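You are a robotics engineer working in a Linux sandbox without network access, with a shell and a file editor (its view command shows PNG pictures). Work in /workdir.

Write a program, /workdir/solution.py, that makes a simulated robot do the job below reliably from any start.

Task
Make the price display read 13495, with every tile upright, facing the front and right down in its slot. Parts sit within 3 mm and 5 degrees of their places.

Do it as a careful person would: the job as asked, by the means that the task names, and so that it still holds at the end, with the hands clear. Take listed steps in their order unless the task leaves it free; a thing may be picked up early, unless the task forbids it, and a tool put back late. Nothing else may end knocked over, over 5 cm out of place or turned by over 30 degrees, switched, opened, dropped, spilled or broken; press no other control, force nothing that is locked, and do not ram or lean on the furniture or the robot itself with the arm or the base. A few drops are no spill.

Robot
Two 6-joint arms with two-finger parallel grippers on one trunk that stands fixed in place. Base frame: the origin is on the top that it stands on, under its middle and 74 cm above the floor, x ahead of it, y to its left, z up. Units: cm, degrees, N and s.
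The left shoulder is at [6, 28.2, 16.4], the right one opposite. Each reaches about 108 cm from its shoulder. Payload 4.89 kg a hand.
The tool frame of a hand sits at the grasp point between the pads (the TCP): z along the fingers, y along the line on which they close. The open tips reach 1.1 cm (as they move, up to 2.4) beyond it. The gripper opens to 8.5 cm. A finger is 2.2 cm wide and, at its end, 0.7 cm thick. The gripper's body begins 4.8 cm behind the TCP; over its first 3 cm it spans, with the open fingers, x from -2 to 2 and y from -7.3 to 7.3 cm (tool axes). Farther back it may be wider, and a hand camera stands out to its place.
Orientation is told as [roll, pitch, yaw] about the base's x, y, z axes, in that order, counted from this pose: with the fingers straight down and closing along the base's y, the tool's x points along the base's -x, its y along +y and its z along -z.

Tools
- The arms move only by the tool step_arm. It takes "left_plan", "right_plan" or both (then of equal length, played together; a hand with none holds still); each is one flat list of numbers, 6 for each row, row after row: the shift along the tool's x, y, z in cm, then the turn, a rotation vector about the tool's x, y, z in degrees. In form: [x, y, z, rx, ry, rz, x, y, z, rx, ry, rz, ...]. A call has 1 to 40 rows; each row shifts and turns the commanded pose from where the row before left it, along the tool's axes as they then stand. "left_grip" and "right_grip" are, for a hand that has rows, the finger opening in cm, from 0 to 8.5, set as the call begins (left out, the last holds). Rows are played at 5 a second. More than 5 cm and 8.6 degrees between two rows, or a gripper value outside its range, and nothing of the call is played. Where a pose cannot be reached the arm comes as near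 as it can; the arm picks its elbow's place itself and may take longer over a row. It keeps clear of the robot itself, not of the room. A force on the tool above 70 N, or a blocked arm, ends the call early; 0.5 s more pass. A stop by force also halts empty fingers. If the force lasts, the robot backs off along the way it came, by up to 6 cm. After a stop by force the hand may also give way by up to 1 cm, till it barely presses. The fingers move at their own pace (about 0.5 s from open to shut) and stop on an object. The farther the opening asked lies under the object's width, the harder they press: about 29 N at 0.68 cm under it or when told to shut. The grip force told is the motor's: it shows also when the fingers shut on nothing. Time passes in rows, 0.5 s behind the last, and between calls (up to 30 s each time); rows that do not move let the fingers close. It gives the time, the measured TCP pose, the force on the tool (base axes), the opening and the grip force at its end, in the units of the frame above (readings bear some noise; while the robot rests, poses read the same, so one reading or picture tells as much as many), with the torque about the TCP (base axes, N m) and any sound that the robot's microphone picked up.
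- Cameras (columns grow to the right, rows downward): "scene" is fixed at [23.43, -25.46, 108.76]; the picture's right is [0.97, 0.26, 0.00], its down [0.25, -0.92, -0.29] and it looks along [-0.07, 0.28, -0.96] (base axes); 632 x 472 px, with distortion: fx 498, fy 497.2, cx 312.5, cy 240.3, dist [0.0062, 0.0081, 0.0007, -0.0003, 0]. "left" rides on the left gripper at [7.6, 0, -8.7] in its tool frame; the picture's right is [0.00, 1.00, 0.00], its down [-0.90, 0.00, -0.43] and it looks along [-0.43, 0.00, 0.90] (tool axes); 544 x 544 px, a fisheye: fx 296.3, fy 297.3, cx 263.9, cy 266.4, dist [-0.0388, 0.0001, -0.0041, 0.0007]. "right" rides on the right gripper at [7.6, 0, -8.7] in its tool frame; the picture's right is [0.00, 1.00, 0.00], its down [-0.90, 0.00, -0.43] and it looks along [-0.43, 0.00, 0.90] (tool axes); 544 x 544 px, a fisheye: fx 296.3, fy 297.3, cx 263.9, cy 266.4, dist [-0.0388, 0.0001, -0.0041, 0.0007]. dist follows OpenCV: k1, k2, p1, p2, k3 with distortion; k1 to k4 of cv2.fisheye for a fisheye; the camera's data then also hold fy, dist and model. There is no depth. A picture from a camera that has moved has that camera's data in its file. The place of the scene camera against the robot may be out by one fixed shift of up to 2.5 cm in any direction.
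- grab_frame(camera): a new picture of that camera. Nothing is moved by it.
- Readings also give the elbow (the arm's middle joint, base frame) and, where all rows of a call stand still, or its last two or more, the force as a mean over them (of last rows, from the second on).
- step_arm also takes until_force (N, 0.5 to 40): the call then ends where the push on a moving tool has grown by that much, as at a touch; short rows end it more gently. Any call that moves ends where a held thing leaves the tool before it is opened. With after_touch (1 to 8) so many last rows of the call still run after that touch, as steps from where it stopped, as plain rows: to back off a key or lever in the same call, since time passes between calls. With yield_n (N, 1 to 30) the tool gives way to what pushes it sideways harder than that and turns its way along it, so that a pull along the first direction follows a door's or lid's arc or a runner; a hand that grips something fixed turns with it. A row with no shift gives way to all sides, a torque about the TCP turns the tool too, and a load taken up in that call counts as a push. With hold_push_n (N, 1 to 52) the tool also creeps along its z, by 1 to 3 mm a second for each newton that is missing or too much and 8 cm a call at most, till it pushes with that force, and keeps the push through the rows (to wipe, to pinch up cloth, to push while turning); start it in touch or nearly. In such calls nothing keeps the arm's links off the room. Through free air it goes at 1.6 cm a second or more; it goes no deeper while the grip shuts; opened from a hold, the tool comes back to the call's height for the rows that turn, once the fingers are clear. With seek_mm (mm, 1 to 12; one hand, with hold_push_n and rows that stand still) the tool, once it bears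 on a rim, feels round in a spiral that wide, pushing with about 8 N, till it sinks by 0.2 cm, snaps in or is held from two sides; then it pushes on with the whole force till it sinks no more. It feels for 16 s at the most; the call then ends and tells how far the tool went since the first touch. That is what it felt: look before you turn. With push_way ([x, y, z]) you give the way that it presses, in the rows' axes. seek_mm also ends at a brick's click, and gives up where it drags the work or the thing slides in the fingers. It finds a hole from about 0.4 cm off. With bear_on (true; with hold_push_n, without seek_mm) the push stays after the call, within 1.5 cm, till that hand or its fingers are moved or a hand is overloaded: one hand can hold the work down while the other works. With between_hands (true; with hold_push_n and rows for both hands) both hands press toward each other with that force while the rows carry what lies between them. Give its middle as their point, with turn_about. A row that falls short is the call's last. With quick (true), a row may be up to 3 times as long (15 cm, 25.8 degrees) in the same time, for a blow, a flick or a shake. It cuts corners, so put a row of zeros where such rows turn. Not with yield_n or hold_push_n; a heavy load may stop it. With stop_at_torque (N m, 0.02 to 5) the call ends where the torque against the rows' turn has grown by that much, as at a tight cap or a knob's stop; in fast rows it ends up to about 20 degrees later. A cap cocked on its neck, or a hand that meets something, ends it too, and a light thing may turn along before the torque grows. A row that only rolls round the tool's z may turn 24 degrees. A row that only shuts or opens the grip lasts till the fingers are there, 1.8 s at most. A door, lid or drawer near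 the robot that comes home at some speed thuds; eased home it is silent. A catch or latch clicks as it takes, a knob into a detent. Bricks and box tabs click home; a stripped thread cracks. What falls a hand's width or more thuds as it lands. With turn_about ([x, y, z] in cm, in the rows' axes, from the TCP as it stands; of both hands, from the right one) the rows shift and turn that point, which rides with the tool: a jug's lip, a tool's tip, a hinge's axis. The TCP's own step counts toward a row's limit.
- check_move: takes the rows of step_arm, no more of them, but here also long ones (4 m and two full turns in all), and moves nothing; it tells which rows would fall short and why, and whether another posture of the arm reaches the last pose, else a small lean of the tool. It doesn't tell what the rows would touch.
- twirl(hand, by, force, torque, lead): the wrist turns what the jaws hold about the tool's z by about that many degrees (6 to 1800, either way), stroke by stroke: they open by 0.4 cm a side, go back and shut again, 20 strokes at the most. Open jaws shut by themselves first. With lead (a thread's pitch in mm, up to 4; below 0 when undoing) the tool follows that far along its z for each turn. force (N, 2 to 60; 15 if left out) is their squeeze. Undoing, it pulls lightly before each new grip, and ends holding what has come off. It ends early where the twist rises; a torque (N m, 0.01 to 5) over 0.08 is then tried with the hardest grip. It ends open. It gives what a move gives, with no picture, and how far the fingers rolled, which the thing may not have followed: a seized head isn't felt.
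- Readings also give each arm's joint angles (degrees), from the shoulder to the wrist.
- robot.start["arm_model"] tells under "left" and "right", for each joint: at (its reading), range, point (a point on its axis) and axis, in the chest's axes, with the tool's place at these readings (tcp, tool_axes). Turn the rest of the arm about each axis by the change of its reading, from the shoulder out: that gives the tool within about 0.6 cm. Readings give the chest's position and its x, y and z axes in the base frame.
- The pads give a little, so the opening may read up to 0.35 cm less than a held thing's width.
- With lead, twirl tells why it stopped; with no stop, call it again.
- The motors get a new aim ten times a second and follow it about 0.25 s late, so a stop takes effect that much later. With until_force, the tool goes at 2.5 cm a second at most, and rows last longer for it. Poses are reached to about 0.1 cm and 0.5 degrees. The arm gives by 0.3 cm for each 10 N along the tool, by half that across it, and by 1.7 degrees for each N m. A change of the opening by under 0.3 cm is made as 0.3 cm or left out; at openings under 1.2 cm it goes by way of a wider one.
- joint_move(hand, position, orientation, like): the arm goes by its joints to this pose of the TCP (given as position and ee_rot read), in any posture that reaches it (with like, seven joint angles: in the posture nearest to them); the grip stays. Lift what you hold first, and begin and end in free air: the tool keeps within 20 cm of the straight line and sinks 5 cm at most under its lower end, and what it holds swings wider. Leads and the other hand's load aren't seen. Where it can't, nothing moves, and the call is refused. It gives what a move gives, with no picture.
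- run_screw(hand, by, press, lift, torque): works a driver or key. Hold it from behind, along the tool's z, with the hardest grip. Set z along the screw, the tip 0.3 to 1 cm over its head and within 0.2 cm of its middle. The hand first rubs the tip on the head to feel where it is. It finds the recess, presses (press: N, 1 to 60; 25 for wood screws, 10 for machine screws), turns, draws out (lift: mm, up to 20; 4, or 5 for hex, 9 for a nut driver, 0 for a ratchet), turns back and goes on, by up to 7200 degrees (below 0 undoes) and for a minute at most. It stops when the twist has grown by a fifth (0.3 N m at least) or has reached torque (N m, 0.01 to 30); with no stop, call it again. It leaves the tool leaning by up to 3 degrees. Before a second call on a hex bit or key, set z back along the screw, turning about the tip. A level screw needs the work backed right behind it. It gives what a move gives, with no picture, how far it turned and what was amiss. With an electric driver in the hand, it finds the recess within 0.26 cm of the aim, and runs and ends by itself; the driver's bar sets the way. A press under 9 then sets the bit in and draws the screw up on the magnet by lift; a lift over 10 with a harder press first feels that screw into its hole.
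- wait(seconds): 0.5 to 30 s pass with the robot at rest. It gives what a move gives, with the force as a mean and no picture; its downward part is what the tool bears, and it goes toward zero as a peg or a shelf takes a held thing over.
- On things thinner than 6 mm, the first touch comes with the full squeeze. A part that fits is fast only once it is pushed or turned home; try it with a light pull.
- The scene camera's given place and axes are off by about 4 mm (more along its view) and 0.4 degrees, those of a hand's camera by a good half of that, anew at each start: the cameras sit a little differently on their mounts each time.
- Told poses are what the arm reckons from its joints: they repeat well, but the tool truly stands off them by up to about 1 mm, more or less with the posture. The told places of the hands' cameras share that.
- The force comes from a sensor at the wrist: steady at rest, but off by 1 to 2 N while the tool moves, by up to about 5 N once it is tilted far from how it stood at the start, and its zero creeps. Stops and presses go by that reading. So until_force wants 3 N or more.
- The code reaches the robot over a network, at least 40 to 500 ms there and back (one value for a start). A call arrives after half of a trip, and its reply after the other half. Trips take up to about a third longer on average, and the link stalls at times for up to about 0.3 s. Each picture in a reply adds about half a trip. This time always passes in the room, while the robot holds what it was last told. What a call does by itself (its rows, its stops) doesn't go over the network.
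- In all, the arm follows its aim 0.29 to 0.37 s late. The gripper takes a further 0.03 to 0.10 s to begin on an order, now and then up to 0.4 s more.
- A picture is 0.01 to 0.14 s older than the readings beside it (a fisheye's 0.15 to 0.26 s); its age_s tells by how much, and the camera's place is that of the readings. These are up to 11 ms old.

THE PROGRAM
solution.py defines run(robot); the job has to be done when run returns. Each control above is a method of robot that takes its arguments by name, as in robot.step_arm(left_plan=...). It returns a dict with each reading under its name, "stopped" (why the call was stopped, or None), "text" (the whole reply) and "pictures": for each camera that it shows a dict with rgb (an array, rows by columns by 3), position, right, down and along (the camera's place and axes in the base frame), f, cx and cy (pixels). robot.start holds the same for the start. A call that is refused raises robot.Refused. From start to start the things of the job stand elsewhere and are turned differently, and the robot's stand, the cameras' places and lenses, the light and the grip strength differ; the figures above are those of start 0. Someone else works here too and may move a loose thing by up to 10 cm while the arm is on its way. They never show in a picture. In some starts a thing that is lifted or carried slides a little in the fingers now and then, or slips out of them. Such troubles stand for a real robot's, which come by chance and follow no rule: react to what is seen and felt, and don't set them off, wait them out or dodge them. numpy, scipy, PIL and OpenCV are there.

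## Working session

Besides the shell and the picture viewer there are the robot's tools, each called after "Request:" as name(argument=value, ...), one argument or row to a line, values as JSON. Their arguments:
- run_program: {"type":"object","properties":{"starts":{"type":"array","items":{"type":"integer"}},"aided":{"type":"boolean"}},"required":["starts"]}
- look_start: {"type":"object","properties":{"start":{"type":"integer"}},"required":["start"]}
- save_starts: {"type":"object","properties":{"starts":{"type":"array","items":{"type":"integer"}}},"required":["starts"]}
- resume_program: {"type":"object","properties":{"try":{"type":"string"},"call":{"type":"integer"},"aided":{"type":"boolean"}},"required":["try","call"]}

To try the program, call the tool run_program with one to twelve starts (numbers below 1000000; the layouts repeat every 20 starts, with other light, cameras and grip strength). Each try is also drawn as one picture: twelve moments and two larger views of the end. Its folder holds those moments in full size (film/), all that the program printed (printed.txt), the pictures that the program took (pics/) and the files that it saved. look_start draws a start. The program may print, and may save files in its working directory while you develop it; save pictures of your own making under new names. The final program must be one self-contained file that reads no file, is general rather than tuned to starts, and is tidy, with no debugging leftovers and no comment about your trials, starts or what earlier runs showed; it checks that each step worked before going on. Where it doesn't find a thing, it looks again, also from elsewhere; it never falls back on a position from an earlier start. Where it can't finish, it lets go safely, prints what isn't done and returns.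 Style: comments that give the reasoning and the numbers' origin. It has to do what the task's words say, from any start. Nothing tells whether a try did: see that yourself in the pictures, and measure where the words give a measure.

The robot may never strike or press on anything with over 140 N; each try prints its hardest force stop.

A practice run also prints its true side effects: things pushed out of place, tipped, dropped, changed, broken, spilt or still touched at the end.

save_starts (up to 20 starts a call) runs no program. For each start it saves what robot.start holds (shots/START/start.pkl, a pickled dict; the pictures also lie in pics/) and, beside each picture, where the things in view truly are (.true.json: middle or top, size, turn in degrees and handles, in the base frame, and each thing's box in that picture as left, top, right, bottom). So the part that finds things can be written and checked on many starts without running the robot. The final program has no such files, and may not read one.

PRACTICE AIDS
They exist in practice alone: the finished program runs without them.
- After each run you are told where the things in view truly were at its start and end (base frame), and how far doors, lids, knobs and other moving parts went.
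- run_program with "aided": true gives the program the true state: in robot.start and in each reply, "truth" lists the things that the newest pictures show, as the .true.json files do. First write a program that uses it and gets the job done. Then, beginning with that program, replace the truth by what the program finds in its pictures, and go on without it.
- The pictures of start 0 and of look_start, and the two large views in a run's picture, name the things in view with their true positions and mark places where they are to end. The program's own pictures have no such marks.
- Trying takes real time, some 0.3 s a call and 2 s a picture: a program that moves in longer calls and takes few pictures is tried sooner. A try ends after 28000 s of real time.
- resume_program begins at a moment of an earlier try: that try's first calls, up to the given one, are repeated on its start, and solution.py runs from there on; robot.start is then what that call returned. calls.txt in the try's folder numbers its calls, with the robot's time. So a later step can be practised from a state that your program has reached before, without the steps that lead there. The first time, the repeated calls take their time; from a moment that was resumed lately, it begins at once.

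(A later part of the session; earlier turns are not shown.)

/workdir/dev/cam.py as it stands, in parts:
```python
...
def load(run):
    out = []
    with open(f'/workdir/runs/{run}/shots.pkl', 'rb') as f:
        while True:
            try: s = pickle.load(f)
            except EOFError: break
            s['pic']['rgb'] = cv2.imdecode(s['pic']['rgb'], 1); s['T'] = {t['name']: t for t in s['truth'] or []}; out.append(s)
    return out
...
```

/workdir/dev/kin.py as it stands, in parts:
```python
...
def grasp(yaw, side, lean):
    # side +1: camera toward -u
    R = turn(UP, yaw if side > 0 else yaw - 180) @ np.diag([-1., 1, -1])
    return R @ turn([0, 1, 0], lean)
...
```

```bash
cd /workdir
grep -h '===' runs/008_start*/log.txt | awk '{printf "%s:%s%s/%s(%s) ", $3,substr($4,1,1),$5,$6,$8} $3=="five"{print ""}'; grep -c 'BLOCKED' runs/008*/log.txt | tr '\n' ' '; grep -h 'leant\|heard\|MISS' runs/008*/log.txt | cut -c1-260; cd dev; python3 - <<'E'
from cam import *
for st in (0,4,10,13):
    last=None
    for s in load(f'008_start{st}'):
        d=s['T'].get('price display')
        if d:
            if last and d['centre']!=last['centre']: print(st,s['side'],s['tag'],d['centre'],d['yaw'],d['tilt'],np.round(s['pose'],1))
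            last=d
E
sed -n '/=== tile five/,$p' ../runs/008_start10/log.txt | sed -n '8,20p' | cut -c1-150
```

```text
one:r0/0(8.2) three:r0/-15(5.0) four:r0/0(5.6) nine:r0/0(5.8) five:l0/-30(6.4) 
one:l-180/0(9.9) three:l0/-15(7.4) four:r0/0(10.8) nine:r0/0(7.1) five:l0/-15(6.2) 
one:l0/0(7.6) three:r0/-30(3.4) four:r0/0(7.7) nine:l-180/0(4.6) five:l0/-15(4.2) 
one:l-180/0(7.4) three:r0/-30(6.3) four:r0/0(5.9) nine:r0/0(4.6) five:r0/-15(3.7) 
five:r0/-15(3.7) 
five:r0/-15(3.7) 
one:l-180/0(8.2) three:l-180/0(4.6) four:r0/0(8.3) nine:r0/0(7.0) five:r0/0(4.7) 
one:l-180/0(4.7) three:r0/-15(5.2) four:r0/0(6.6) nine:l-180/-15(5.2) five:l-180/0(7.4) 
one:l-180/0(7.1) three:l0/-15(4.6) four:r0/0(9.6) nine:r0/0(7.2) five:l0/-15(5.5) 
one:l0/0(4.7) three:r0/-30(4.1) four:r0/0(4.6) nine:l0/-30(4.4) five:l0/-30(3.4) 
runs/008_start0/log.txt:0 runs/008_start1/log.txt:0 runs/008_start10/log.txt:0 runs/008_start11/log.txt:0 runs/008_start12/log.txt:0 runs/008_start13/log.txt:0 runs/008_start14/log.txt:4 runs/008_start4/log.txt:0 move left [  52.   14.   32. -168.  -25.] -> [55.39 22.86 64.07] [0.6, -63.3, -25.5] F [0.6 3.4 3.2] op 8.53 t 8.8 stopped in row 6 (left hand): the arm was blocked (upper arm on something outside); the commanded pose is now the measured one   the left upper a
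move left [  23.42    5.01   21.   -162.    -10.  ] -> [55.19 22.71 63.83] [0.9, -62.8, -26.5] F [0.5 3.6 3.4] op 8.53 t 9.8 stopped in row 2 (left hand): the arm was blocked; the commanded pose is now the measured one   the left upper arm leant on something, 
move left [ 22.99   0.91  21.   -82.     0.  ] -> [23.63  0.43 20.83] [0.2, 0.4, -80.9] F [ 0.3  0.3 -0.1] op 8.53 t 14.0  MISS  the left upper arm leant on something, up to 7 N stops so far: 2
move left [  52.   14.   32. -168.  -25.] -> [55.36 22.68 63.7 ] [1.2, -62.8, -28.6] F [-1.3 -1.4  1.4] op 8.53 t 10.0 stopped in row 6 (left hand): the arm was blocked; the commanded pose is now the measured one   the left upper arm leant on something, up to 
move left [  25.47    8.9    21.   -165.    -10.  ] -> [25.94  8.99 20.68] [-0.2, -9.7, -164.8] F [0.6 0.4 0. ] op 8.53 t 15.5  MISS  the left upper arm leant on something, up to 35 N hardest press of base, trunk or arm so far: 33 N stops so far: 1
move right [ 48.   47.2  20.   90.  -30. ] -> [48.17 46.15 28.44] [-0.2, -30.5, 88.5] F [ 0.4  0.4 -0.2] op 3.04 t 86.4  MISS 
move right [24.83 25.71 26.   93.    0.  ] -> [33.28  0.23 26.04] [-0.3, 0.1, 91.2] F [0.  1.5 0.5] op 0.0 t 159.4 stopped in row 7 (right hand): the held thing left the tool; the commanded pose is now the measured one   heard: thud
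move right [ 48.   39.7  20.   90.  -15. ] -> [47.95 38.92 27.92] [-0.2, -14.9, 89.9] F [-0.3  0.8 -0.6] op 3.0 t 166.1  MISS 
move right [ 48.   39.8  20.   90.  -15. ] -> [47.85 39.65 26.96] [-0.5, -15.2, 89.9] F [-0.4  0.6  0.5] op 2.96 t 177.0  MISS 
move right [ 48.   39.7  20.   90.  -15. ] -> [47.82 39.59 27.27] [-0.6, -15.2, 89.9] F [0.5 0.2 0. ] op 3.0 t 187.4  MISS 
move right [53.  29.7 20.  90.   0. ] -> [51.99 29.   27.84] [-0.2, 0.2, 89.2] F [-0.8 -0.3  0.1] op 3.0 t 177.7  MISS 
move right [ 52. -14.  32. 168. -25.] -> [ 55.36 -22.76  63.75] [-0.7, -62.7, 27.1] F [0.3 0.3 0.6] op 8.53 t 30.9 stopped in row 6 (right hand): the arm was blocked (upper arm on something outside); the commanded pose is now the measured one   the right upper
move right [ 21.3   -3.68  21.   168.   -10.  ] -> [ 54.3  -22.13  62.46] [-1.0, -61.4, 31.1] F [0.7 0.5 0.7] op 8.53 t 32.1 stopped in row 3 (right hand): the arm was blocked (upper arm on something outside); the commanded pose is now the measured one   the r
move right [20.44  0.35 21.   88.    0.  ] -> [21.43  1.15 20.81] [-0.6, 0.1, 86.3] F [-0.2 -0.3  0.3] op 8.53 t 37.3  MISS  hardest press of base, trunk or arm so far: 71 N stops so far: 2
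move right [ 23.29  -3.65  21.   178.   -25.  ] -> [ 49.46 -20.39  60.26] [-0.4, -61.3, 34.9] F [0.7 1.  0.9] op 8.53 t 219.1 stopped in row 7 (right hand): the arm was blocked (upper arm on something outside); the commanded pose is now the measured one   the 
move right [ 56.  -24.5  70.   90.  -70. ] -> [ 49.56 -20.38  60.39] [-0.4, -61.3, 35.4] F [0.8 1.1 0.3] op 8.53 t 220.2 stopped in row 2 (right hand): the arm was blocked (upper arm on something outside); the commanded pose is now the measured one   the right
move left [  52.   14.   32. -168.  -25.] -> [53.69 18.33 47.83] [0.3, -43.8, -98.1] F [ 0.1 -2.4  0.1] op 8.52 t 11.8 stopped in row 15 (left hand): the arm was blocked; the commanded pose is now the measured one   the left upper arm leant on something, up to
move left [  24.97   13.8    21.   -165.    -10.  ] -> [25.03 13.65 20.86] [0.1, -10.1, -164.7] F [-0.1  0.   0.9] op 8.52 t 15.3    the left upper arm leant on something, up to 16 N hardest press of base, trunk or arm so far: 31 N stops so far: 1
0 left cal1 [15.5, 3.8, 6.2] 98.0 0 [ 55.2  22.8  63.8 -27.  -62.7]
4 left cal1 [16.9, 13.1, 6.2] 95.0 0 [  25.    13.8   21.  -165.   -10. ]
10 left cal1 [17.3, 8.1, 6.2] 95.0 0 [  25.9    9.    20.7 -164.9  -10. ]
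13 right survey [13.3, -3.4, 6.2] 88.0 0 [ 55.3 -22.8  63.8  27.6 -62.6]
13 right cal1 [13.3, -3.3, 6.2] 88.0 0 [ 54.3 -22.2  62.4  31.9 -61. ]
13 right final [13.4, -3.3, 6.2] 88.0 0 [ 49.5 -20.4  60.3  35.4 -61.1]
move left [ 19.16  23.57  26.    95.   -15.  ] -> [19.15 23.59 26.1 ] [0.3, -14.7, 94.8] F [0.9 0.2 0.3] op 0.4 t 214.5    hardest press of base, trun
   inhand front4 [ 0.6  -0.02  4.29] 0 95.0 [5.7, 0.4, 10.0] [19.1, 24.1, 21.8] op 0.4
move left [ 16.22  22.8   22.3   95.   -15.  ] -> [16.22 22.78 22.34] [0.0, -15.2, 94.8] F [0.7 0.2 0.2] op 0.4 t 217.3    hardest press of base, trun
   inhand hover4 [ 0.64 -0.02  4.32] 0 95.0 [5.7, 0.4, 10.0] [16.2, 23.3, 18.0] op 0.4
move left [ 16.19  22.81  22.3   95.   -15.  ] -> [16.22 22.78 22.34] [0.0, -15.2, 94.8] F [0.9 0.1 0.2] op 0.4 t 218.7    hardest press of base, trun
move left [ 16.19  22.81  19.8   95.   -15.  ] -> [16.28 22.85 19.7 ] [0.2, -14.7, 95.3] F [0.6 0.1 0.6] op 0.4 t 222.1    hardest press of base, trun
move left [ 16.19  22.81  15.25  95.   -15.  ] -> [16.25 22.86 15.3 ] [0.1, -14.8, 95.3] F [0.5 0.3 0.4] op 0.4 t 226.1    hardest press of base, trun
   inhand seat4 [0.67 0.   4.27] 0 95.0 [5.7, 0.4, 10.0] [16.2, 23.3, 11.0] op 0.4
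move left [ 16.19  22.81  15.25  95.   -15.  ] -> [16.25 22.87 15.3 ] [0.1, -14.8, 95.3] F [0.7 0.2 0.7] op 2.0 t 228.4    hardest press of base, trun
move left [ 16.19  22.81  20.25  95.   -15.  ] -> [16.22 22.86 20.32] [0.1, -14.7, 95.3] F [0.6 0.4 0.1] op 2.0 t 230.0    hardest press of base, trun
move left [ 16.19  22.81  26.    95.   -15.  ] -> [16.18 22.84 25.95] [0.0, -14.9, 95.2] F [ 0.7  0.3 -0.4] op 2.0 t 231.3    hardest press of base, t
move left [ 56.   24.5  70.    0.  -70. ] -> [56.   24.42 70.13] [0.5, -69.9, -0.5] F [-0.1 -1.5  1.3] op 2.0 t 235.2    hardest press of base, trunk 
move right [ 56.  -24.5  70.    0.  -70. ] -> [ 56.05 -24.38  70.04] [0.1, -69.9, -0.1] F [ 1.3 -0.6 -0.6] op 2.0 t 236.3    hardest press of base, tr
```

```bash
cd /workdir && ls -la . dev runs && cat dev/p_motion.py
```

```text
.:
total 52
drwxr-xr-x  7 agent agent  4096 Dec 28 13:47 .
drwxr-xr-x 22 root  root   4096 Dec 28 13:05 ..
drwxr-xr-x  2 agent agent  4096 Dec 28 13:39 dev
drwxr-xr-x  2 agent agent  4096 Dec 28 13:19 pics
drwxr-xr-x 26 agent agent  4096 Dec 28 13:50 runs
drwxr-xr-x 22 agent agent  4096 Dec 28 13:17 shots
-rw-r--r--  1 agent agent 14919 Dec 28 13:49 solution.py
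drwxr-xr-x  3 agent agent  4096 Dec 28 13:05 start0
-rw-r--r--  1 agent agent   849 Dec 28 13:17 tools_show.py

dev:
total 9624
drwxr-xr-x 2 agent agent    4096 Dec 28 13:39 .
drwxr-xr-x 7 agent agent    4096 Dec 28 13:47 ..
-rw-r--r-- 1 agent agent    2176 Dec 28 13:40 cam.py
-rw-r--r-- 1 agent agent     347 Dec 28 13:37 dbg.py
-rw-r--r-- 1 agent agent    1240 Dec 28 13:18 e1.py
-rw-r--r-- 1 agent agent    2153 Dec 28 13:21 e2.py
-rw-r--r-- 1 agent agent    7135 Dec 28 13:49 e3.py
-rw-r--r-- 1 agent agent    1861 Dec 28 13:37 e4.py
-rw-r--r-- 1 agent agent    5417 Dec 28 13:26 kin.py
-rw-r--r-- 1 agent agent    1840 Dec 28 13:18 lib0.py
-rw-r--r-- 1 agent agent     717 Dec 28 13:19 mont.py
-rw-r--r-- 1 agent agent    7437 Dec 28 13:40 p_motion.py
-rw-r--r-- 1 agent agent    2723 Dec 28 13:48 plan_test.py
-rw-r--r-- 1 agent agent 9786502 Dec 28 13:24 s004.pkl

runs:
total 104
drwxr-xr-x 26 agent agent 4096 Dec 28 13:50 .
drwxr-xr-x  7 agent agent 4096 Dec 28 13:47 ..
drwxr-xr-x  3 agent agent 4096 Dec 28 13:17 002_start1
drwxr-xr-x  4 agent agent 4096 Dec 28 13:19 003_start16
drwxr-xr-x  4 agent agent 4096 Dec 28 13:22 004_start16
drwxr-xr-x  4 agent agent 4096 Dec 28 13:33 005_start16
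drwxr-xr-x  4 agent agent 4096 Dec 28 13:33 005_start4
drwxr-xr-x  4 agent agent 4096 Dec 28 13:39 006_start16
drwxr-xr-x  4 agent agent 4096 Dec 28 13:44 007_start0
drwxr-xr-x  4 agent agent 4096 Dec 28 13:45 007_start1
drwxr-xr-x  4 agent agent 4096 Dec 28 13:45 007_start2
drwxr-xr-x  4 agent agent 4096 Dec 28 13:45 007_start3
drwxr-xr-x  4 agent agent 4096 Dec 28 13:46 007_start4
drwxr-xr-x  4 agent agent 4096 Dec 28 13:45 007_start5
drwxr-xr-x  4 agent agent 4096 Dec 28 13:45 007_start6
drwxr-xr-x  4 agent agent 4096 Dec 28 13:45 007_start7
drwxr-xr-x  4 agent agent 4096 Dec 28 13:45 007_start8
drwxr-xr-x  4 agent agent 4096 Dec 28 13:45 007_start9
drwxr-xr-x  4 agent agent 4096 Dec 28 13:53 008_start0
drwxr-xr-x  4 agent agent 4096 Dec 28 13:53 008_start1
drwxr-xr-x  4 agent agent 4096 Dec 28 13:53 008_start10
drwxr-xr-x  4 agent agent 4096 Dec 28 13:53 008_start11
drwxr-xr-x  4 agent agent 4096 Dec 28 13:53 008_start12
drwxr-xr-x  4 agent agent 4096 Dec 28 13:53 008_start13
drwxr-xr-x  4 agent agent 4096 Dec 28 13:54 008_start14
drwxr-xr-x  4 agent agent 4096 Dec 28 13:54 008_start4
import numpy as np
import cv2
from scipy.spatial.transform import Rotation

UP = np.array([0.0, 0.0, 1.0])
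FINGERS_DOWN = np.diag([-1.0, 1.0, -1.0])
HANDS = ('left', 'right')


def turn(axis, degrees):
    x, y, z = axis
    cross = np.array([[0, -z, y], [z, 0, -x], [-y, x, 0]])
    a = np.radians(degrees)
    return np.eye(3) + np.sin(a) * cross + (1 - np.cos(a)) * cross @ cross


def unit(v):
    return v / np.linalg.norm(v)


def pose(point, yaw, lean):
    return np.array([*point, yaw, lean], float)


def axes_of(p):
    return turn(UP, p[3]) @ FINGERS_DOWN @ turn([0, 1, 0], p[4])


def between(a, b, step, degrees):
    d = b - a
    count = max(1, int(np.ceil(max(np.linalg.norm(d[:3]) / step, np.hypot(d[3], d[4]) / degrees))))
    return [a + d * (k + 1) / count for k in range(count)]


class Linkage:
    def __init__(self, start, side):
        model, joints = start['arm_model'][side], [0, 1, 3, 4, 5, 6]
        chest = np.array(start['chest position'])
        self.at, self.range = np.array(model['at'])[joints], np.array(model['range'])[joints]
        self.point = np.array(model['point'])[joints] + chest
        self.axis = np.array([unit(np.array(model['axis'][j])) for j in joints])
        self.tcp = np.array(model['tcp']) + chest
        self.tool = Rotation.from_matrix(np.array(model['tool_axes']).T).as_matrix()
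        base, shoulder, elbow, wrist1, wrist2, flange = self.point
        out, z = unit(shoulder - base), self.tool[:, 2]
        elbow2, wrist3 = elbow + out * np.dot(shoulder - elbow, out), flange - 10 * z
        def tool(*p):
            return self.tcp + self.tool @ p
        rods = [(0, base - 12 * UP, base + 2 * UP, 6.5), (1, base, shoulder + 2.5 * out, 6.3),
                (1, shoulder, elbow2, 5.0), (2, elbow, elbow2 + 2 * out, 6.0), (2, elbow, wrist1, 4.2),
                (3, wrist1 - 2 * out, wrist2 + 1.5 * out, 4.5), (4, wrist2 - 2 * unit(wrist3 - wrist2), wrist3, 4.5),
                (4, wrist3 - 2 * z, flange, 4.5), (5, flange, tool(0, 0, -8), 4.0),
                (5, tool(0, -4.5, -6), tool(0, 4.5, -6), 2.0), (5, tool(7.6, 0, -9.7), tool(4, 0, -12), 2.8),
                (5, tool(0, 0, -4), tool(0, 0, -1), 2.0)]
        balls = [(link, *(a + k * (b - a)), radius) for link, a, b, radius in rods
                 for k in np.linspace(0, 1, int(np.linalg.norm(b - a) / 2.5) + 2)]
        balls = np.array(balls)
        self.link, self.centre, self.radius = balls[:, 0].astype(int), balls[:, 1:4], balls[:, 4]

    def frames(self, q):
        rot, shift, rots, shifts = np.eye(3), np.zeros(3), [], []
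        for j in range(6):
            step = turn(self.axis[j], q[j] - self.at[j])
            shift = shift + rot @ (self.point[j] - step @ self.point[j])
            rot = rot @ step
            rots.append(rot)
            shifts.append(shift)
        return np.array(rots), np.array(shifts)

    def solve(self, p, q):
        q, goal = np.array(q, float), axes_of(p)
        for _ in range(25):
            rots, shifts = self.frames(q)
            tcp = rots[5] @ self.tcp + shifts[5]
            miss = np.r_[p[:3] - tcp, 30 * Rotation.from_matrix(goal @ (rots[5] @ self.tool).T).as_rotvec()]
            if np.linalg.norm(miss) < 0.05:
                return q if np.all((q > self.range[:, 0] + 3) & (q < self.range[:, 1] - 3)) and q[2] > 15 else None
            axis = np.einsum('jab,jb->ja', rots, self.axis)
            point = np.einsum('jab,jb->ja', rots, self.point) + shifts
            jac = np.c_[np.cross(axis, tcp - point), 30 * axis]
            step = np.degrees(np.linalg.solve(jac @ jac.T + 0.1 * np.eye(6), jac @ miss))
            q += step * min(1, 20 / np.abs(step).max())
        return None

    def balls(self, q):
        rots, shifts = self.frames(q)
        return np.einsum('nab,nb->na', rots[self.link], self.centre) + shifts[self.link]


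class Arm:
    def __init__(self, robot, side):
        self.robot, self.side = robot, side
        self.sign = 1 if side == 'left' else -1
        self.linkage = Linkage(robot.start, side)
        self.read(robot.start)
        self.aim_point, self.aim_axes = self.point, self.axes
        self.pose = pose(self.point, robot.start[side + '_ee_rot'][2], 0)

    def read(self, reply):
        self.point = np.array(reply[self.side + '_position'], float)
        self.axes = Rotation.from_euler('xyz', reply[self.side + '_ee_rot'], degrees=True).as_matrix() @ FINGERS_DOWN
        self.joints = np.array(reply[self.side + '_joint angles'])[[0, 1, 3, 4, 5, 6]]
        self.opening = reply[self.side + '_opening']
        self.force = np.array(reply[self.side + '_force'], float)

    def move(self, *way, step=4.0, grip=None, rest=0, **limits):
        poses, last = [], self.pose
        for goal in way:
            poses += between(last, goal, step, 8.0)
            last = goal
        poses += [last] * rest
        while poses:
            part, poses = poses[:40], poses[40:]
            rows, point, axes = [], self.aim_point, self.aim_axes
            for p in part:
                new = axes_of(p)
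                rows += [*(axes.T @ (p[:3] - point)), *np.degrees(Rotation.from_matrix(axes.T @ new).as_rotvec())]
                point, axes = p[:3], new
            order = {self.side + '_plan': [float(v) for v in rows], **limits}
            if grip is not None:
                order[self.side + '_grip'] = grip
            reply = self.robot.step_arm(**order)
            self.read(reply)
            miss = np.linalg.norm(self.point - point)
            log('move', self.side, np.round(part[-1], 2), '->', self.point, reply[self.side + '_ee_rot'], 'F', self.force, 'op', self.opening, 't', reply['clock'], (reply['stopped'] or '')[:150], 'MISS' if miss > 0.5 and not reply['stopped'] else '', reply.get('sound', ''), *[l for l in reply['text'].split('\n') if not l.startswith(('left', 'right', 'chest', 'clock', 'stopped'))])
            if reply['stopped'] or miss > 0.5:
                line = np.array([q for a, b in zip([self.pose] + part, part) for q in between(a, b, 0.02, 0.5)] + [self.pose])
                self.pose = line[np.argmin([np.linalg.norm(q[:3] - self.point) + np.linalg.norm(axes_of(q) - self.axes) for q in line])]
                self.aim_point, self.aim_axes = self.pose[:3], axes_of(self.pose)
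                if np.linalg.norm(self.aim_point - self.point) > 0.5:
                    self.pose = pose(self.point, *self.pose[3:])
                    self.aim_point, self.aim_axes = self.point, self.axes
                return False
            self.pose, self.aim_point, self.aim_axes = part[-1], point, axes
            if not limits and self.point[2] > 19:
                error = Rotation.from_matrix(axes.T @ self.axes).as_rotvec()
                self.aim_point, self.aim_axes = (point + self.point) / 2, axes @ Rotation.from_rotvec(error / 2).as_matrix()
        return True

    def can_follow(self, way):
        rows, point, axes, last = [], self.aim_point, self.aim_axes, self.pose
        for goal in way:
            for p in between(last, goal, 100, 60):
                new = axes_of(p)
                rows += [*(axes.T @ (p[:3] - point)), *np.degrees(Rotation.from_matrix(axes.T @ new).as_rotvec())]
                point, axes = p[:3], new
            last = goal
        r = self.robot.check_move(**{self.side + '_plan': [float(v) for v in rows]})
        log('check', r['text'])
        return 'fall short' not in r['text']
```

```bash
cd /workdir && cat dev/dbg.py dev/e3.py dev/cam.py dev/mont.py dev/kin.py
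```

```text
import pickle
def log(*a): print(*a, file=open('log.txt', 'a'))
def keep(tag, arm, r):
    pic = dict(r['pictures'][arm.side]); pic['rgb'] = cv2.imencode('.png', pic['rgb'])[1]
    pickle.dump(dict(tag=tag, side=arm.side, pic=pic, truth=r.get('truth'), point=arm.point, axes=arm.axes, pose=arm.pose, opening=arm.opening), open('shots.pkl', 'ab'))
NAMES = ['one', 'three', 'four', 'nine', 'five']
TR = {}
def look(arm, tag):
    r = arm.robot.grab_frame(camera=arm.side); keep(tag, arm, r)
    for t in r.get('truth', []):
        o = TR.get(t['name'])
        if o and ('display' in t['name']) and o['centre'] != t['centre']: print('DISPLAY MOVED', o['centre'], o['yaw'], t['centre'], t['yaw'])
        if o and np.linalg.norm(np.subtract(o['centre'], t['centre'])) > 0.5 and tag[:4] not in ('lift', 'fron', 'hove', 'seat', 'stuc') and 'tile' in t['name'] and o['centre'][2] < 6: print('MOVED', tag, t['name'], o['centre'], t['centre'])
        TR[t['name']] = t
def disp():
    d = TR['price display']; M = turn(UP, d['yaw'])
    return np.array(d['centre']) * [1, 1, 0], d['yaw'], M[:, 0], -M[:, 1]
def box_gap(B, c, yaw, half):
    return np.linalg.norm(np.maximum(np.abs((B - c) @ turn(UP, yaw)) - half, 0), axis=1)
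def park_pose(arm, yaw): return pose([56, 24.5 * arm.sign, 70], yaw, -70)
RACK = []
def clearance(arm, other, way):
    k = arm.linkage; c, yaw, u, n = disp()
    idle = other.linkage.balls(other.linkage.solve(park_pose(other, 0), other.linkage.solve(pose([50, 24.5 * other.sign, 56], 0, -30), other.linkage.at)))
    q, last, worst = arm.joints, arm.pose, 99
    for g in way:
        for p in between(last, g, 12, 40):
            q = k.solve(p, q)
            if q is None: return -99
            B = k.balls(q); m = k.link < 5; a, b = k.link >= 4, k.link <= 1
            worst = min(worst, (box_gap(B[m], c + 7.5 * UP, yaw, [19.2, .8, 7.5]) - k.radius[m]).min() + 1.5,
                (np.linalg.norm(B[a][:, None] - B[b], axis=2) - k.radius[a][:, None] - k.radius[b]).min() - 1,
                (np.linalg.norm(B[:, None] - idle, axis=2) - k.radius[:, None] - other.linkage.radius).min() - 1.5,
                (np.linalg.norm(B[:, :2] - [-3, 0], axis=1) - k.radius - 2.5).min(), (B[:, 0] - k.radius).min() - (RACK[0] - 65.5) + 0.5)
        last = g
    return worst
def run(robot):
    for t in robot.start['truth']: TR[t['name']] = t
    RACK.append(round(TR['digit one tile']['centre'][0]))
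    arms = [Arm(robot, h) for h in HANDS]
    for a in sorted(arms, key=lambda a: a.point[1] * a.sign): a.move(pose([52, 24.5 * a.sign, 45], 0, 0), park_pose(a, 0))
    for a in arms:
        a.move(pose([52, 14 * a.sign, 32], -168 * a.sign, -25), rest=2, grip=8.5); look(a, 'survey')
        c, yaw, u, n = disp(); y0 = yaw - 90 - 180 * a.sign
        m = c - u * 0
        a.move(pose(m + n * 8 + 21 * UP, y0 + 10 * a.sign, -10), rest=2); look(a, 'cal1')
        a.move(pose(m + n * 7 + u * a.sign * -4 + 21 * UP, y0 + 90 * a.sign, 0), rest=2); look(a, 'cal2')
        a.move(pose(m + n * 8 + 23 * UP, y0 + 180 * a.sign, 0), rest=2); look(a, 'cal3')
        a.move(park_pose(a, 0))
    todo = list(enumerate(NAMES)); tries = 0
    while todo and tries < 8:
        i, nm = todo.pop(0); tries += 1
        name = f'digit {nm} tile'; t = np.array(TR[name]['centre']) * [1, 1, 0]; t[0] = round(t[0]); c, yaw, u, n = disp()
        sl = c + u * (-9.95 + 6.3 * i) + 0.2 * n; X = np.array([1., 0, 0]); opts = []
        for a, o in (arms, arms[::-1]):
            for off in (0, -180):
                for lean in (0, -15, -30):
                    w = [pose(t + 9 * X + 20 * UP, 90 + off, lean), pose(t + 11 * UP, 90 + off, lean), pose(t + 26 * UP, 90 + off, lean), pose(sl + 3 * n + 26 * UP, yaw + off, lean), pose(sl + 26 * UP, yaw + off, lean), pose(sl + 15 * UP, yaw + off, lean)]
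                    g = clearance(a, o, w)
                    opts.append((min(g, 4.5) + lean * 0.02 + 0.001 * g - 0.002 * np.linalg.norm(t - a.linkage.point[0]) - 0.05 * ((off == 0) == (a.sign > 0)), g, a, o, off, lean, w))
        for _, g, a, o, off, lean, w in sorted(opts, key=lambda r: -r[0]):
            if np.linalg.norm(o.pose[:3] - park_pose(o, 0)[:3]) > 1: o.move(park_pose(o, 0))
            if a.can_follow(w): break
        log('=== tile', nm, a.side, off, lean, 'clearance', round(g, 1))
        if np.linalg.norm(o.pose[:3] - park_pose(o, 0)[:3]) > 1: o.move(park_pose(o, 0))
        zg = 10.8 + 2.4 * np.cos(np.radians(lean)) + 1.1 * np.sin(np.radians(-lean)) - 3.3
        side = turn(UP, 90 + off)[:, 0] * (-2.0 * np.sin(np.radians(-lean)))
        a.move(pose(t + 9 * X + 28 * UP, 90 + off, lean), pose(t + 9 * X + 20 * UP, 90 + off, lean), rest=2, grip=3.0); look(a, f'inspect{i}')
        t = np.array(TR[name]['centre']) * [1, 1, 0]; t[0] = round(t[0])
        a.move(pose(t + side + 16 * UP, 90 + off, lean), rest=2); look(a, f'over{i}')
        t2 = np.array(TR[name]['centre']) * [1, 1, 0]
        if np.linalg.norm(t2 - t) > 0.6: print('TILE MOVED', t, TR[name])
        a.move(pose(t + side + zg * UP, 90 + off, lean), step=1.0)
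        a.move(a.pose, grip=0.0, rest=2); e0 = a.axes.T @ (np.array(TR[name]['centre']) - a.point)
        def inhand(tag):
            look(a, tag); T = TR[name]; e = np.round(a.axes.T @ (np.array(T['centre']) - a.point), 2)
            log('   inhand', tag, e, T['tilt'], T['yaw'], T['size'], T['centre'], 'op', a.opening)
            if np.hypot(*(e - e0)[[0, 2]]) > 0.3 and a.opening > 0.2: print('slide', tag, np.round(e - e0, 1)[[0, 2]], T['tilt'], lean); e0[:] = e
        def lost():
            if a.opening > 0.2: return False
            z = a.point.copy(); a.move(pose(t + 9 * X + 26 * UP, 90 + off, lean), rest=2, grip=8.5); look(a, 'lost'); T = TR[name]
            print('LOST', nm, 'tcp', z, T['centre'], T['size'], T['yaw'], T['tilt'], T['foot_top_z'])
            if T['tilt'] < 10 and abs(T['centre'][2] - 5.8) < 0.5: todo.insert(0, (i, nm))
            return True
        a.move(pose([*a.pose[:2], 26], 90 + off, lean), rest=2, step=1.5); inhand(f'lift{i}')
        if lost(): continue
        c, yaw, u, n = disp(); sl = c + u * (-9.95 + 6.3 * i) + 0.2 * n
        a.move(pose(sl + 3 * n + 26 * UP, yaw + off, lean), rest=2, step=3); inhand(f'front{i}')
        if lost(): continue
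        c, yaw, u, n = disp(); sl = c + u * (-9.95 + 6.3 * i) + 0.2 * n
        d = a.point - np.array(TR[name]['centre'])
        a.move(pose(sl + d * [1, 1, 0] + 26 * UP, yaw + off, lean), pose(sl + d + 18.0 * UP, yaw + off, lean), step=1.5, rest=2); inhand(f'hover{i}')
        if lost(): continue
        h = a.pose + [*((sl - np.array(TR[name]['centre'])) * [1, 1, 0]), 0, 0]
        for dn, du in [(0, 0), (.15, 0), (-.15, 0), (0, .15), (0, -.15), (.15, .15), (-.15, -.15)]:
            g = h + [*(n * dn + u * du), 0, 0]
            a.move(g)
            if a.move(g - [0, 0, 2.5, 0, 0], step=0.2, until_force=5): break
            log('BLOCKED', a.point[2] - h[2]); a.move(g)
        else:
            inhand(f'stuck{i}'); print('STUCK'); return
        a.move(pose([*g[:2], zg + 3.3 + 1.6 + 0.25], *g[3:]), step=0.3, until_force=8); inhand(f'seat{i}')
        a.move(a.pose, grip=2.0, rest=2)
        a.move(a.pose + [0, 0, 5, 0, 0], step=1.5)
        a.move(pose([*a.pose[:2], 26], *a.pose[3:]))
    for a in arms: a.move(park_pose(a, 0))
    a = arms[1]; c, yaw, u, n = disp()
    a.move(pose(c + n * 10 + 21 * UP, min(yaw + 90, 180), -25), rest=2, grip=8.5); look(a, 'final')
    a.move(park_pose(a, 90))
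import numpy as np, cv2, pickle
def project(pic, P):
    P = np.asarray(P, float)
    M = np.array([pic['right'], pic['down'], pic['along']], float)
    q = (P - pic['position']) @ M.T
    x, y, z = q[..., 0], q[..., 1], q[..., 2]
    k = pic['dist']
    if pic['model'] == 'fisheye':
        r = np.maximum(np.hypot(x, y), 1e-9); t = np.arctan2(r, z); t2 = t * t
        s = t * (1 + t2 * (k[0] + t2 * (k[1] + t2 * (k[2] + t2 * k[3])))) / r
        a, b = x * s, y * s
    else:
        x, y = x / z, y / z; r2 = x * x + y * y
        s = 1 + r2 * (k[0] + r2 * (k[1] + r2 * k[4]))
        a = x * s + 2 * k[2] * x * y + k[3] * (r2 + 2 * x * x); b = y * s + k[2] * (r2 + 2 * y * y) + 2 * k[3] * x * y
    return np.stack([pic['f'] * a + pic['cx'], pic['fy'] * b + pic['cy']], -1)
def rect(pic, o, e1, e2, r1, r2, res, interp=cv2.INTER_CUBIC):
    a = np.arange(r1[0], r1[1], res); b = np.arange(r2[0], r2[1], res)
    P = o + a[None, :, None] * e1 + b[:, None, None] * e2
    uv = project(pic, P).astype(np.float32)
    return cv2.remap(pic['rgb'], uv[..., 0], uv[..., 1], interp)
def grid(im, r1, r2, res, step=1.0, sgn=1):
    im = np.ascontiguousarray(im[..., ::-1])
    for v in np.arange(np.ceil(r1[0] / step) * step, r1[1], step):
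        x = int(round((v - r1[0]) / res)); cv2.line(im, (x, 0), (x, 10), (0, 0, 255)); cv2.putText(im, f'{v:g}', (x + 2, 20), 0, 0.4, (0, 0, 255))
    for v in np.arange(np.ceil(r2[0] / step) * step, r2[1], step):
        y = int(round((v - r2[0]) / res)); cv2.line(im, (0, y), (10, y), (0, 0, 255)); cv2.putText(im, f'{sgn*v:g}', (12, y + 4), 0, 0.4, (0, 0, 255))
    return im
def bright(im, g=0.55): return (255 * (im / 255.0) ** g).astype(np.uint8)
def load(run):
    out = []
    with open(f'/workdir/runs/{run}/shots.pkl', 'rb') as f:
        while True:
            try: s = pickle.load(f)
            except EOFError: break
            s['pic']['rgb'] = cv2.imdecode(s['pic']['rgb'], 1); s['T'] = {t['name']: t for t in s['truth'] or []}; out.append(s)
    return out
def label(s):
    im = np.ascontiguousarray(s['pic']['rgb'][..., ::-1]); cv2.putText(im, s['side'][0] + ' ' + s['tag'], (3, 15), 0, 0.5, (0, 255, 255)); return im
import sys,cv2,numpy as np
def mont(files,out,cols=3,scale=1.0,crop=None):
    ims=[cv2.imread(f) if isinstance(f,str) else f for f in files]
    if crop: ims=[i[crop[1]:crop[3],crop[0]:crop[2]] for i in ims]
    ims=[cv2.resize(i,None,fx=scale,fy=scale,interpolation=cv2.INTER_CUBIC if scale>1 else cv2.INTER_AREA) for i in ims]
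    h=max(i.shape[0] for i in ims); w=max(i.shape[1] for i in ims)
    ims=[cv2.copyMakeBorder(i,0,h-i.shape[0],0,w-i.shape[1],0) for i in ims]
    while len(ims)%cols: ims.append(ims[0]*0)
    cv2.imwrite(out,np.vstack([np.hstack(ims[k:k+cols]) for k in range(0,len(ims),cols)]))
if __name__=='__main__':
    mont(sys.argv[3:],'/workdir/pics/m.png',int(sys.argv[1]),float(sys.argv[2]))
import numpy as np, pickle, json
from scipy.spatial.transform import Rotation as Rot
UP = np.array([0., 0., 1.])
def turn(axis, deg):
    x, y, z = axis; K = np.array([[0, -z, y], [z, 0, -x], [-y, x, 0]]); a = np.radians(deg)
    return np.eye(3) + np.sin(a) * K + (1 - np.cos(a)) * K @ K
def unit(v): return v / np.linalg.norm(v)
class Kin:
    def __init__(s, start, side):
        m = start['arm_model'][side]; J = [0, 1, 3, 4, 5, 6]
        o = np.array(start['chest position'])
        s.at = np.array(m['at'])[J]; s.range = np.array(m['range'])[J]
        s.pt = np.array(m['point'])[J] + o; s.ax = np.array([unit(np.array(m['axis'][j])) for j in J])
        s.tcp = np.array(m['tcp']) + o; s.R = Rot.from_matrix(np.array(m['tool_axes']).T).as_matrix()
        base, sh, el, w1, w2, fl = s.pt
        out = unit(sh - base); el2 = el + out * np.dot(sh - el, out); z = s.R[:, 2]; w3 = fl - 10 * z
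        rods = [(0, base - 12 * UP, base + 2 * UP, 6.5), (1, base, sh + 2.5 * out, 6.3), (1, sh, el2, 5.0), (2, el, el2 + 2 * out, 6.0), (2, el, w1, 4.2),
                (3, w1 - 2 * out, w2 + 1.5*out, 4.5), (4, w2 - 2 * unit(w3 - w2), w3, 4.5), (4, w3 - 2 * z, fl, 4.5)]
        t = lambda *p: s.tcp + s.R @ p
        rods += [(5, fl, t(0, 0, -8), 4.0), (5, t(0, -4.5, -6), t(0, 4.5, -6), 2.0), (5, t(7.6, 0, -9.7), t(4, 0, -12), 2.8), (5, t(0,0,-4), t(0,0,-1), 2.0)]
        s.link, s.ball, s.rad = [], [], []
        for l, a, b, r in rods:
            for k in np.linspace(0, 1, int(np.linalg.norm(b - a) / 2.5) + 2):
                s.link.append(l); s.ball.append(a + k * (b - a)); s.rad.append(r)
        s.link, s.ball, s.rad = map(np.array, (s.link, s.ball, s.rad))
    def frames(s, q):
        R, t, F = np.eye(3), np.zeros(3), []
        for j in range(6):
            Q = turn(s.ax[j], q[j] - s.at[j]); t = t + R @ (s.pt[j] - Q @ s.pt[j]); R = R @ Q; F.append((R, t))
        return F
    def ik(s, p, R, q):
        q = np.array(q, float)
        for _ in range(25):
            F = s.frames(q); tcp = F[5][0] @ s.tcp + F[5][1]
            e = np.r_[p - tcp, 30 * Rot.from_matrix(R @ (F[5][0] @ s.R).T).as_rotvec()]
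            if np.linalg.norm(e) < 0.02:
                return q if np.all((q > s.range[:, 0] + 3) & (q < s.range[:, 1] - 3)) else None
            A = np.array([f[0] @ a for f, a in zip(F, s.ax)]); P = np.array([f[0] @ b + f[1] for f, b in zip(F, s.pt)])
            Jm = np.c_[np.cross(A, tcp - P), 30 * A].T
            d = np.degrees(np.linalg.solve(Jm.T @ Jm + 0.1 * np.eye(6), Jm.T @ e)); q += d * min(1, 20 / np.abs(d).max())
    def balls(s, q):
        F = s.frames(q); B = np.empty_like(s.ball)
        for j in range(6): B[s.link == j] = s.ball[s.link == j] @ F[j][0].T + F[j][1]
        return B
def boxd(B, c, yaw, half):
    d = np.abs((B - c) @ turn(UP, yaw)) - half
    return np.linalg.norm(np.maximum(d, 0), axis=1)
def grasp(yaw, side, lean):
    # side +1: camera toward -u
    R = turn(UP, yaw if side > 0 else yaw - 180) @ np.diag([-1., 1, -1])
    return R @ turn([0, 1, 0], lean)
def truth(s):
    t = {}
    for c in ['scene', 'left', 'right']:
        for th in json.load(open(f'/workdir/shots/{s}/pics/000_{c}.true.json'))['things']: t[th['name']] = th
    return t
if __name__ == '__main__':
  for st in range(20):
    S = pickle.load(open(f'/workdir/shots/{st}/start.pkl', 'rb')); T = truth(st)
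    K = {h: Kin(S, h) for h in ('left', 'right')}
    d = T['price display']; c = np.array(d['centre']) * [1, 1, 0]; yaw = d['yaw']; u = turn(UP, yaw)[:, 0]
    park = {h: K[h].balls(K[h].ik(np.array([60, 28.3 * (1 if h == 'left' else -1), 45]), np.diag([-1., 1, -1]), K[h].at)) for h in K}
    print('start', st, c[:2], yaw)
    for i, nm in enumerate(['one', 'three', 'four', 'nine', 'five']):
        t = np.array(T[f'digit {nm} tile']['centre']) * [1, 1, 0]; sl = c + u * (-9.95 + 6.3 * i); res = []
        for h in K:
            k = K[h]; o = 'left' if h == 'right' else 'right'
            for side in (1, -1):
                for lean in (0, -15, -30):
                    q = k.at.copy(); q[5] += 0; worst = [99, 99, 99, 99]
                    q = k.ik(np.array([50, 28 * (1 if h == 'left' else -1), 30.]), np.diag([-1., 1, -1]), q)
                    way = [(t + 24 * UP, 90), (t + 11 * UP, 90), (t + 24 * UP, 90), ((t + sl) / 2 + 24 * UP, 90), (sl + 24 * UP, yaw), (sl + 15.2 * UP, yaw)]
                    for p, y in way:
                        q = k.ik(p, grasp(y, side, lean), q)
                        if q is None: worst = [-9] * 4; break
                        B = k.balls(q); m = k.link < 5
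                        env = (boxd(B[m], c + 7.5 * UP, yaw, [19.2, .8, 7.5]) - k.rad[m]).min()
                        a, b = k.link >= 4, k.link <= 1
                        me = (np.linalg.norm(B[a][:, None] - B[b], axis=2) - k.rad[a][:, None] - k.rad[b]).min()
                        ot = (np.linalg.norm(B[:, None] - park[o], axis=2) - k.rad[:, None] - K[o].rad).min()
                        po = (np.linalg.norm(B[:, :2] - [-3, 0], axis=1) - k.rad - 2.5).min()
                        worst = np.minimum(worst, [env, me, ot, po])
                    res.append((min(worst), h[0], side, lean, np.round(worst, 1)))
        z = max([r for r in res if r[3] == 0], key=lambda r: r[0]); b = max(res, key=lambda r: r[0])
        if z[0] < 3: print("   ", nm, *[f"{r[1]}{r[2]:+d}/{r[3]}:{r[4]}" for r in sorted(res, key=lambda r: -r[0])[:4]])
```

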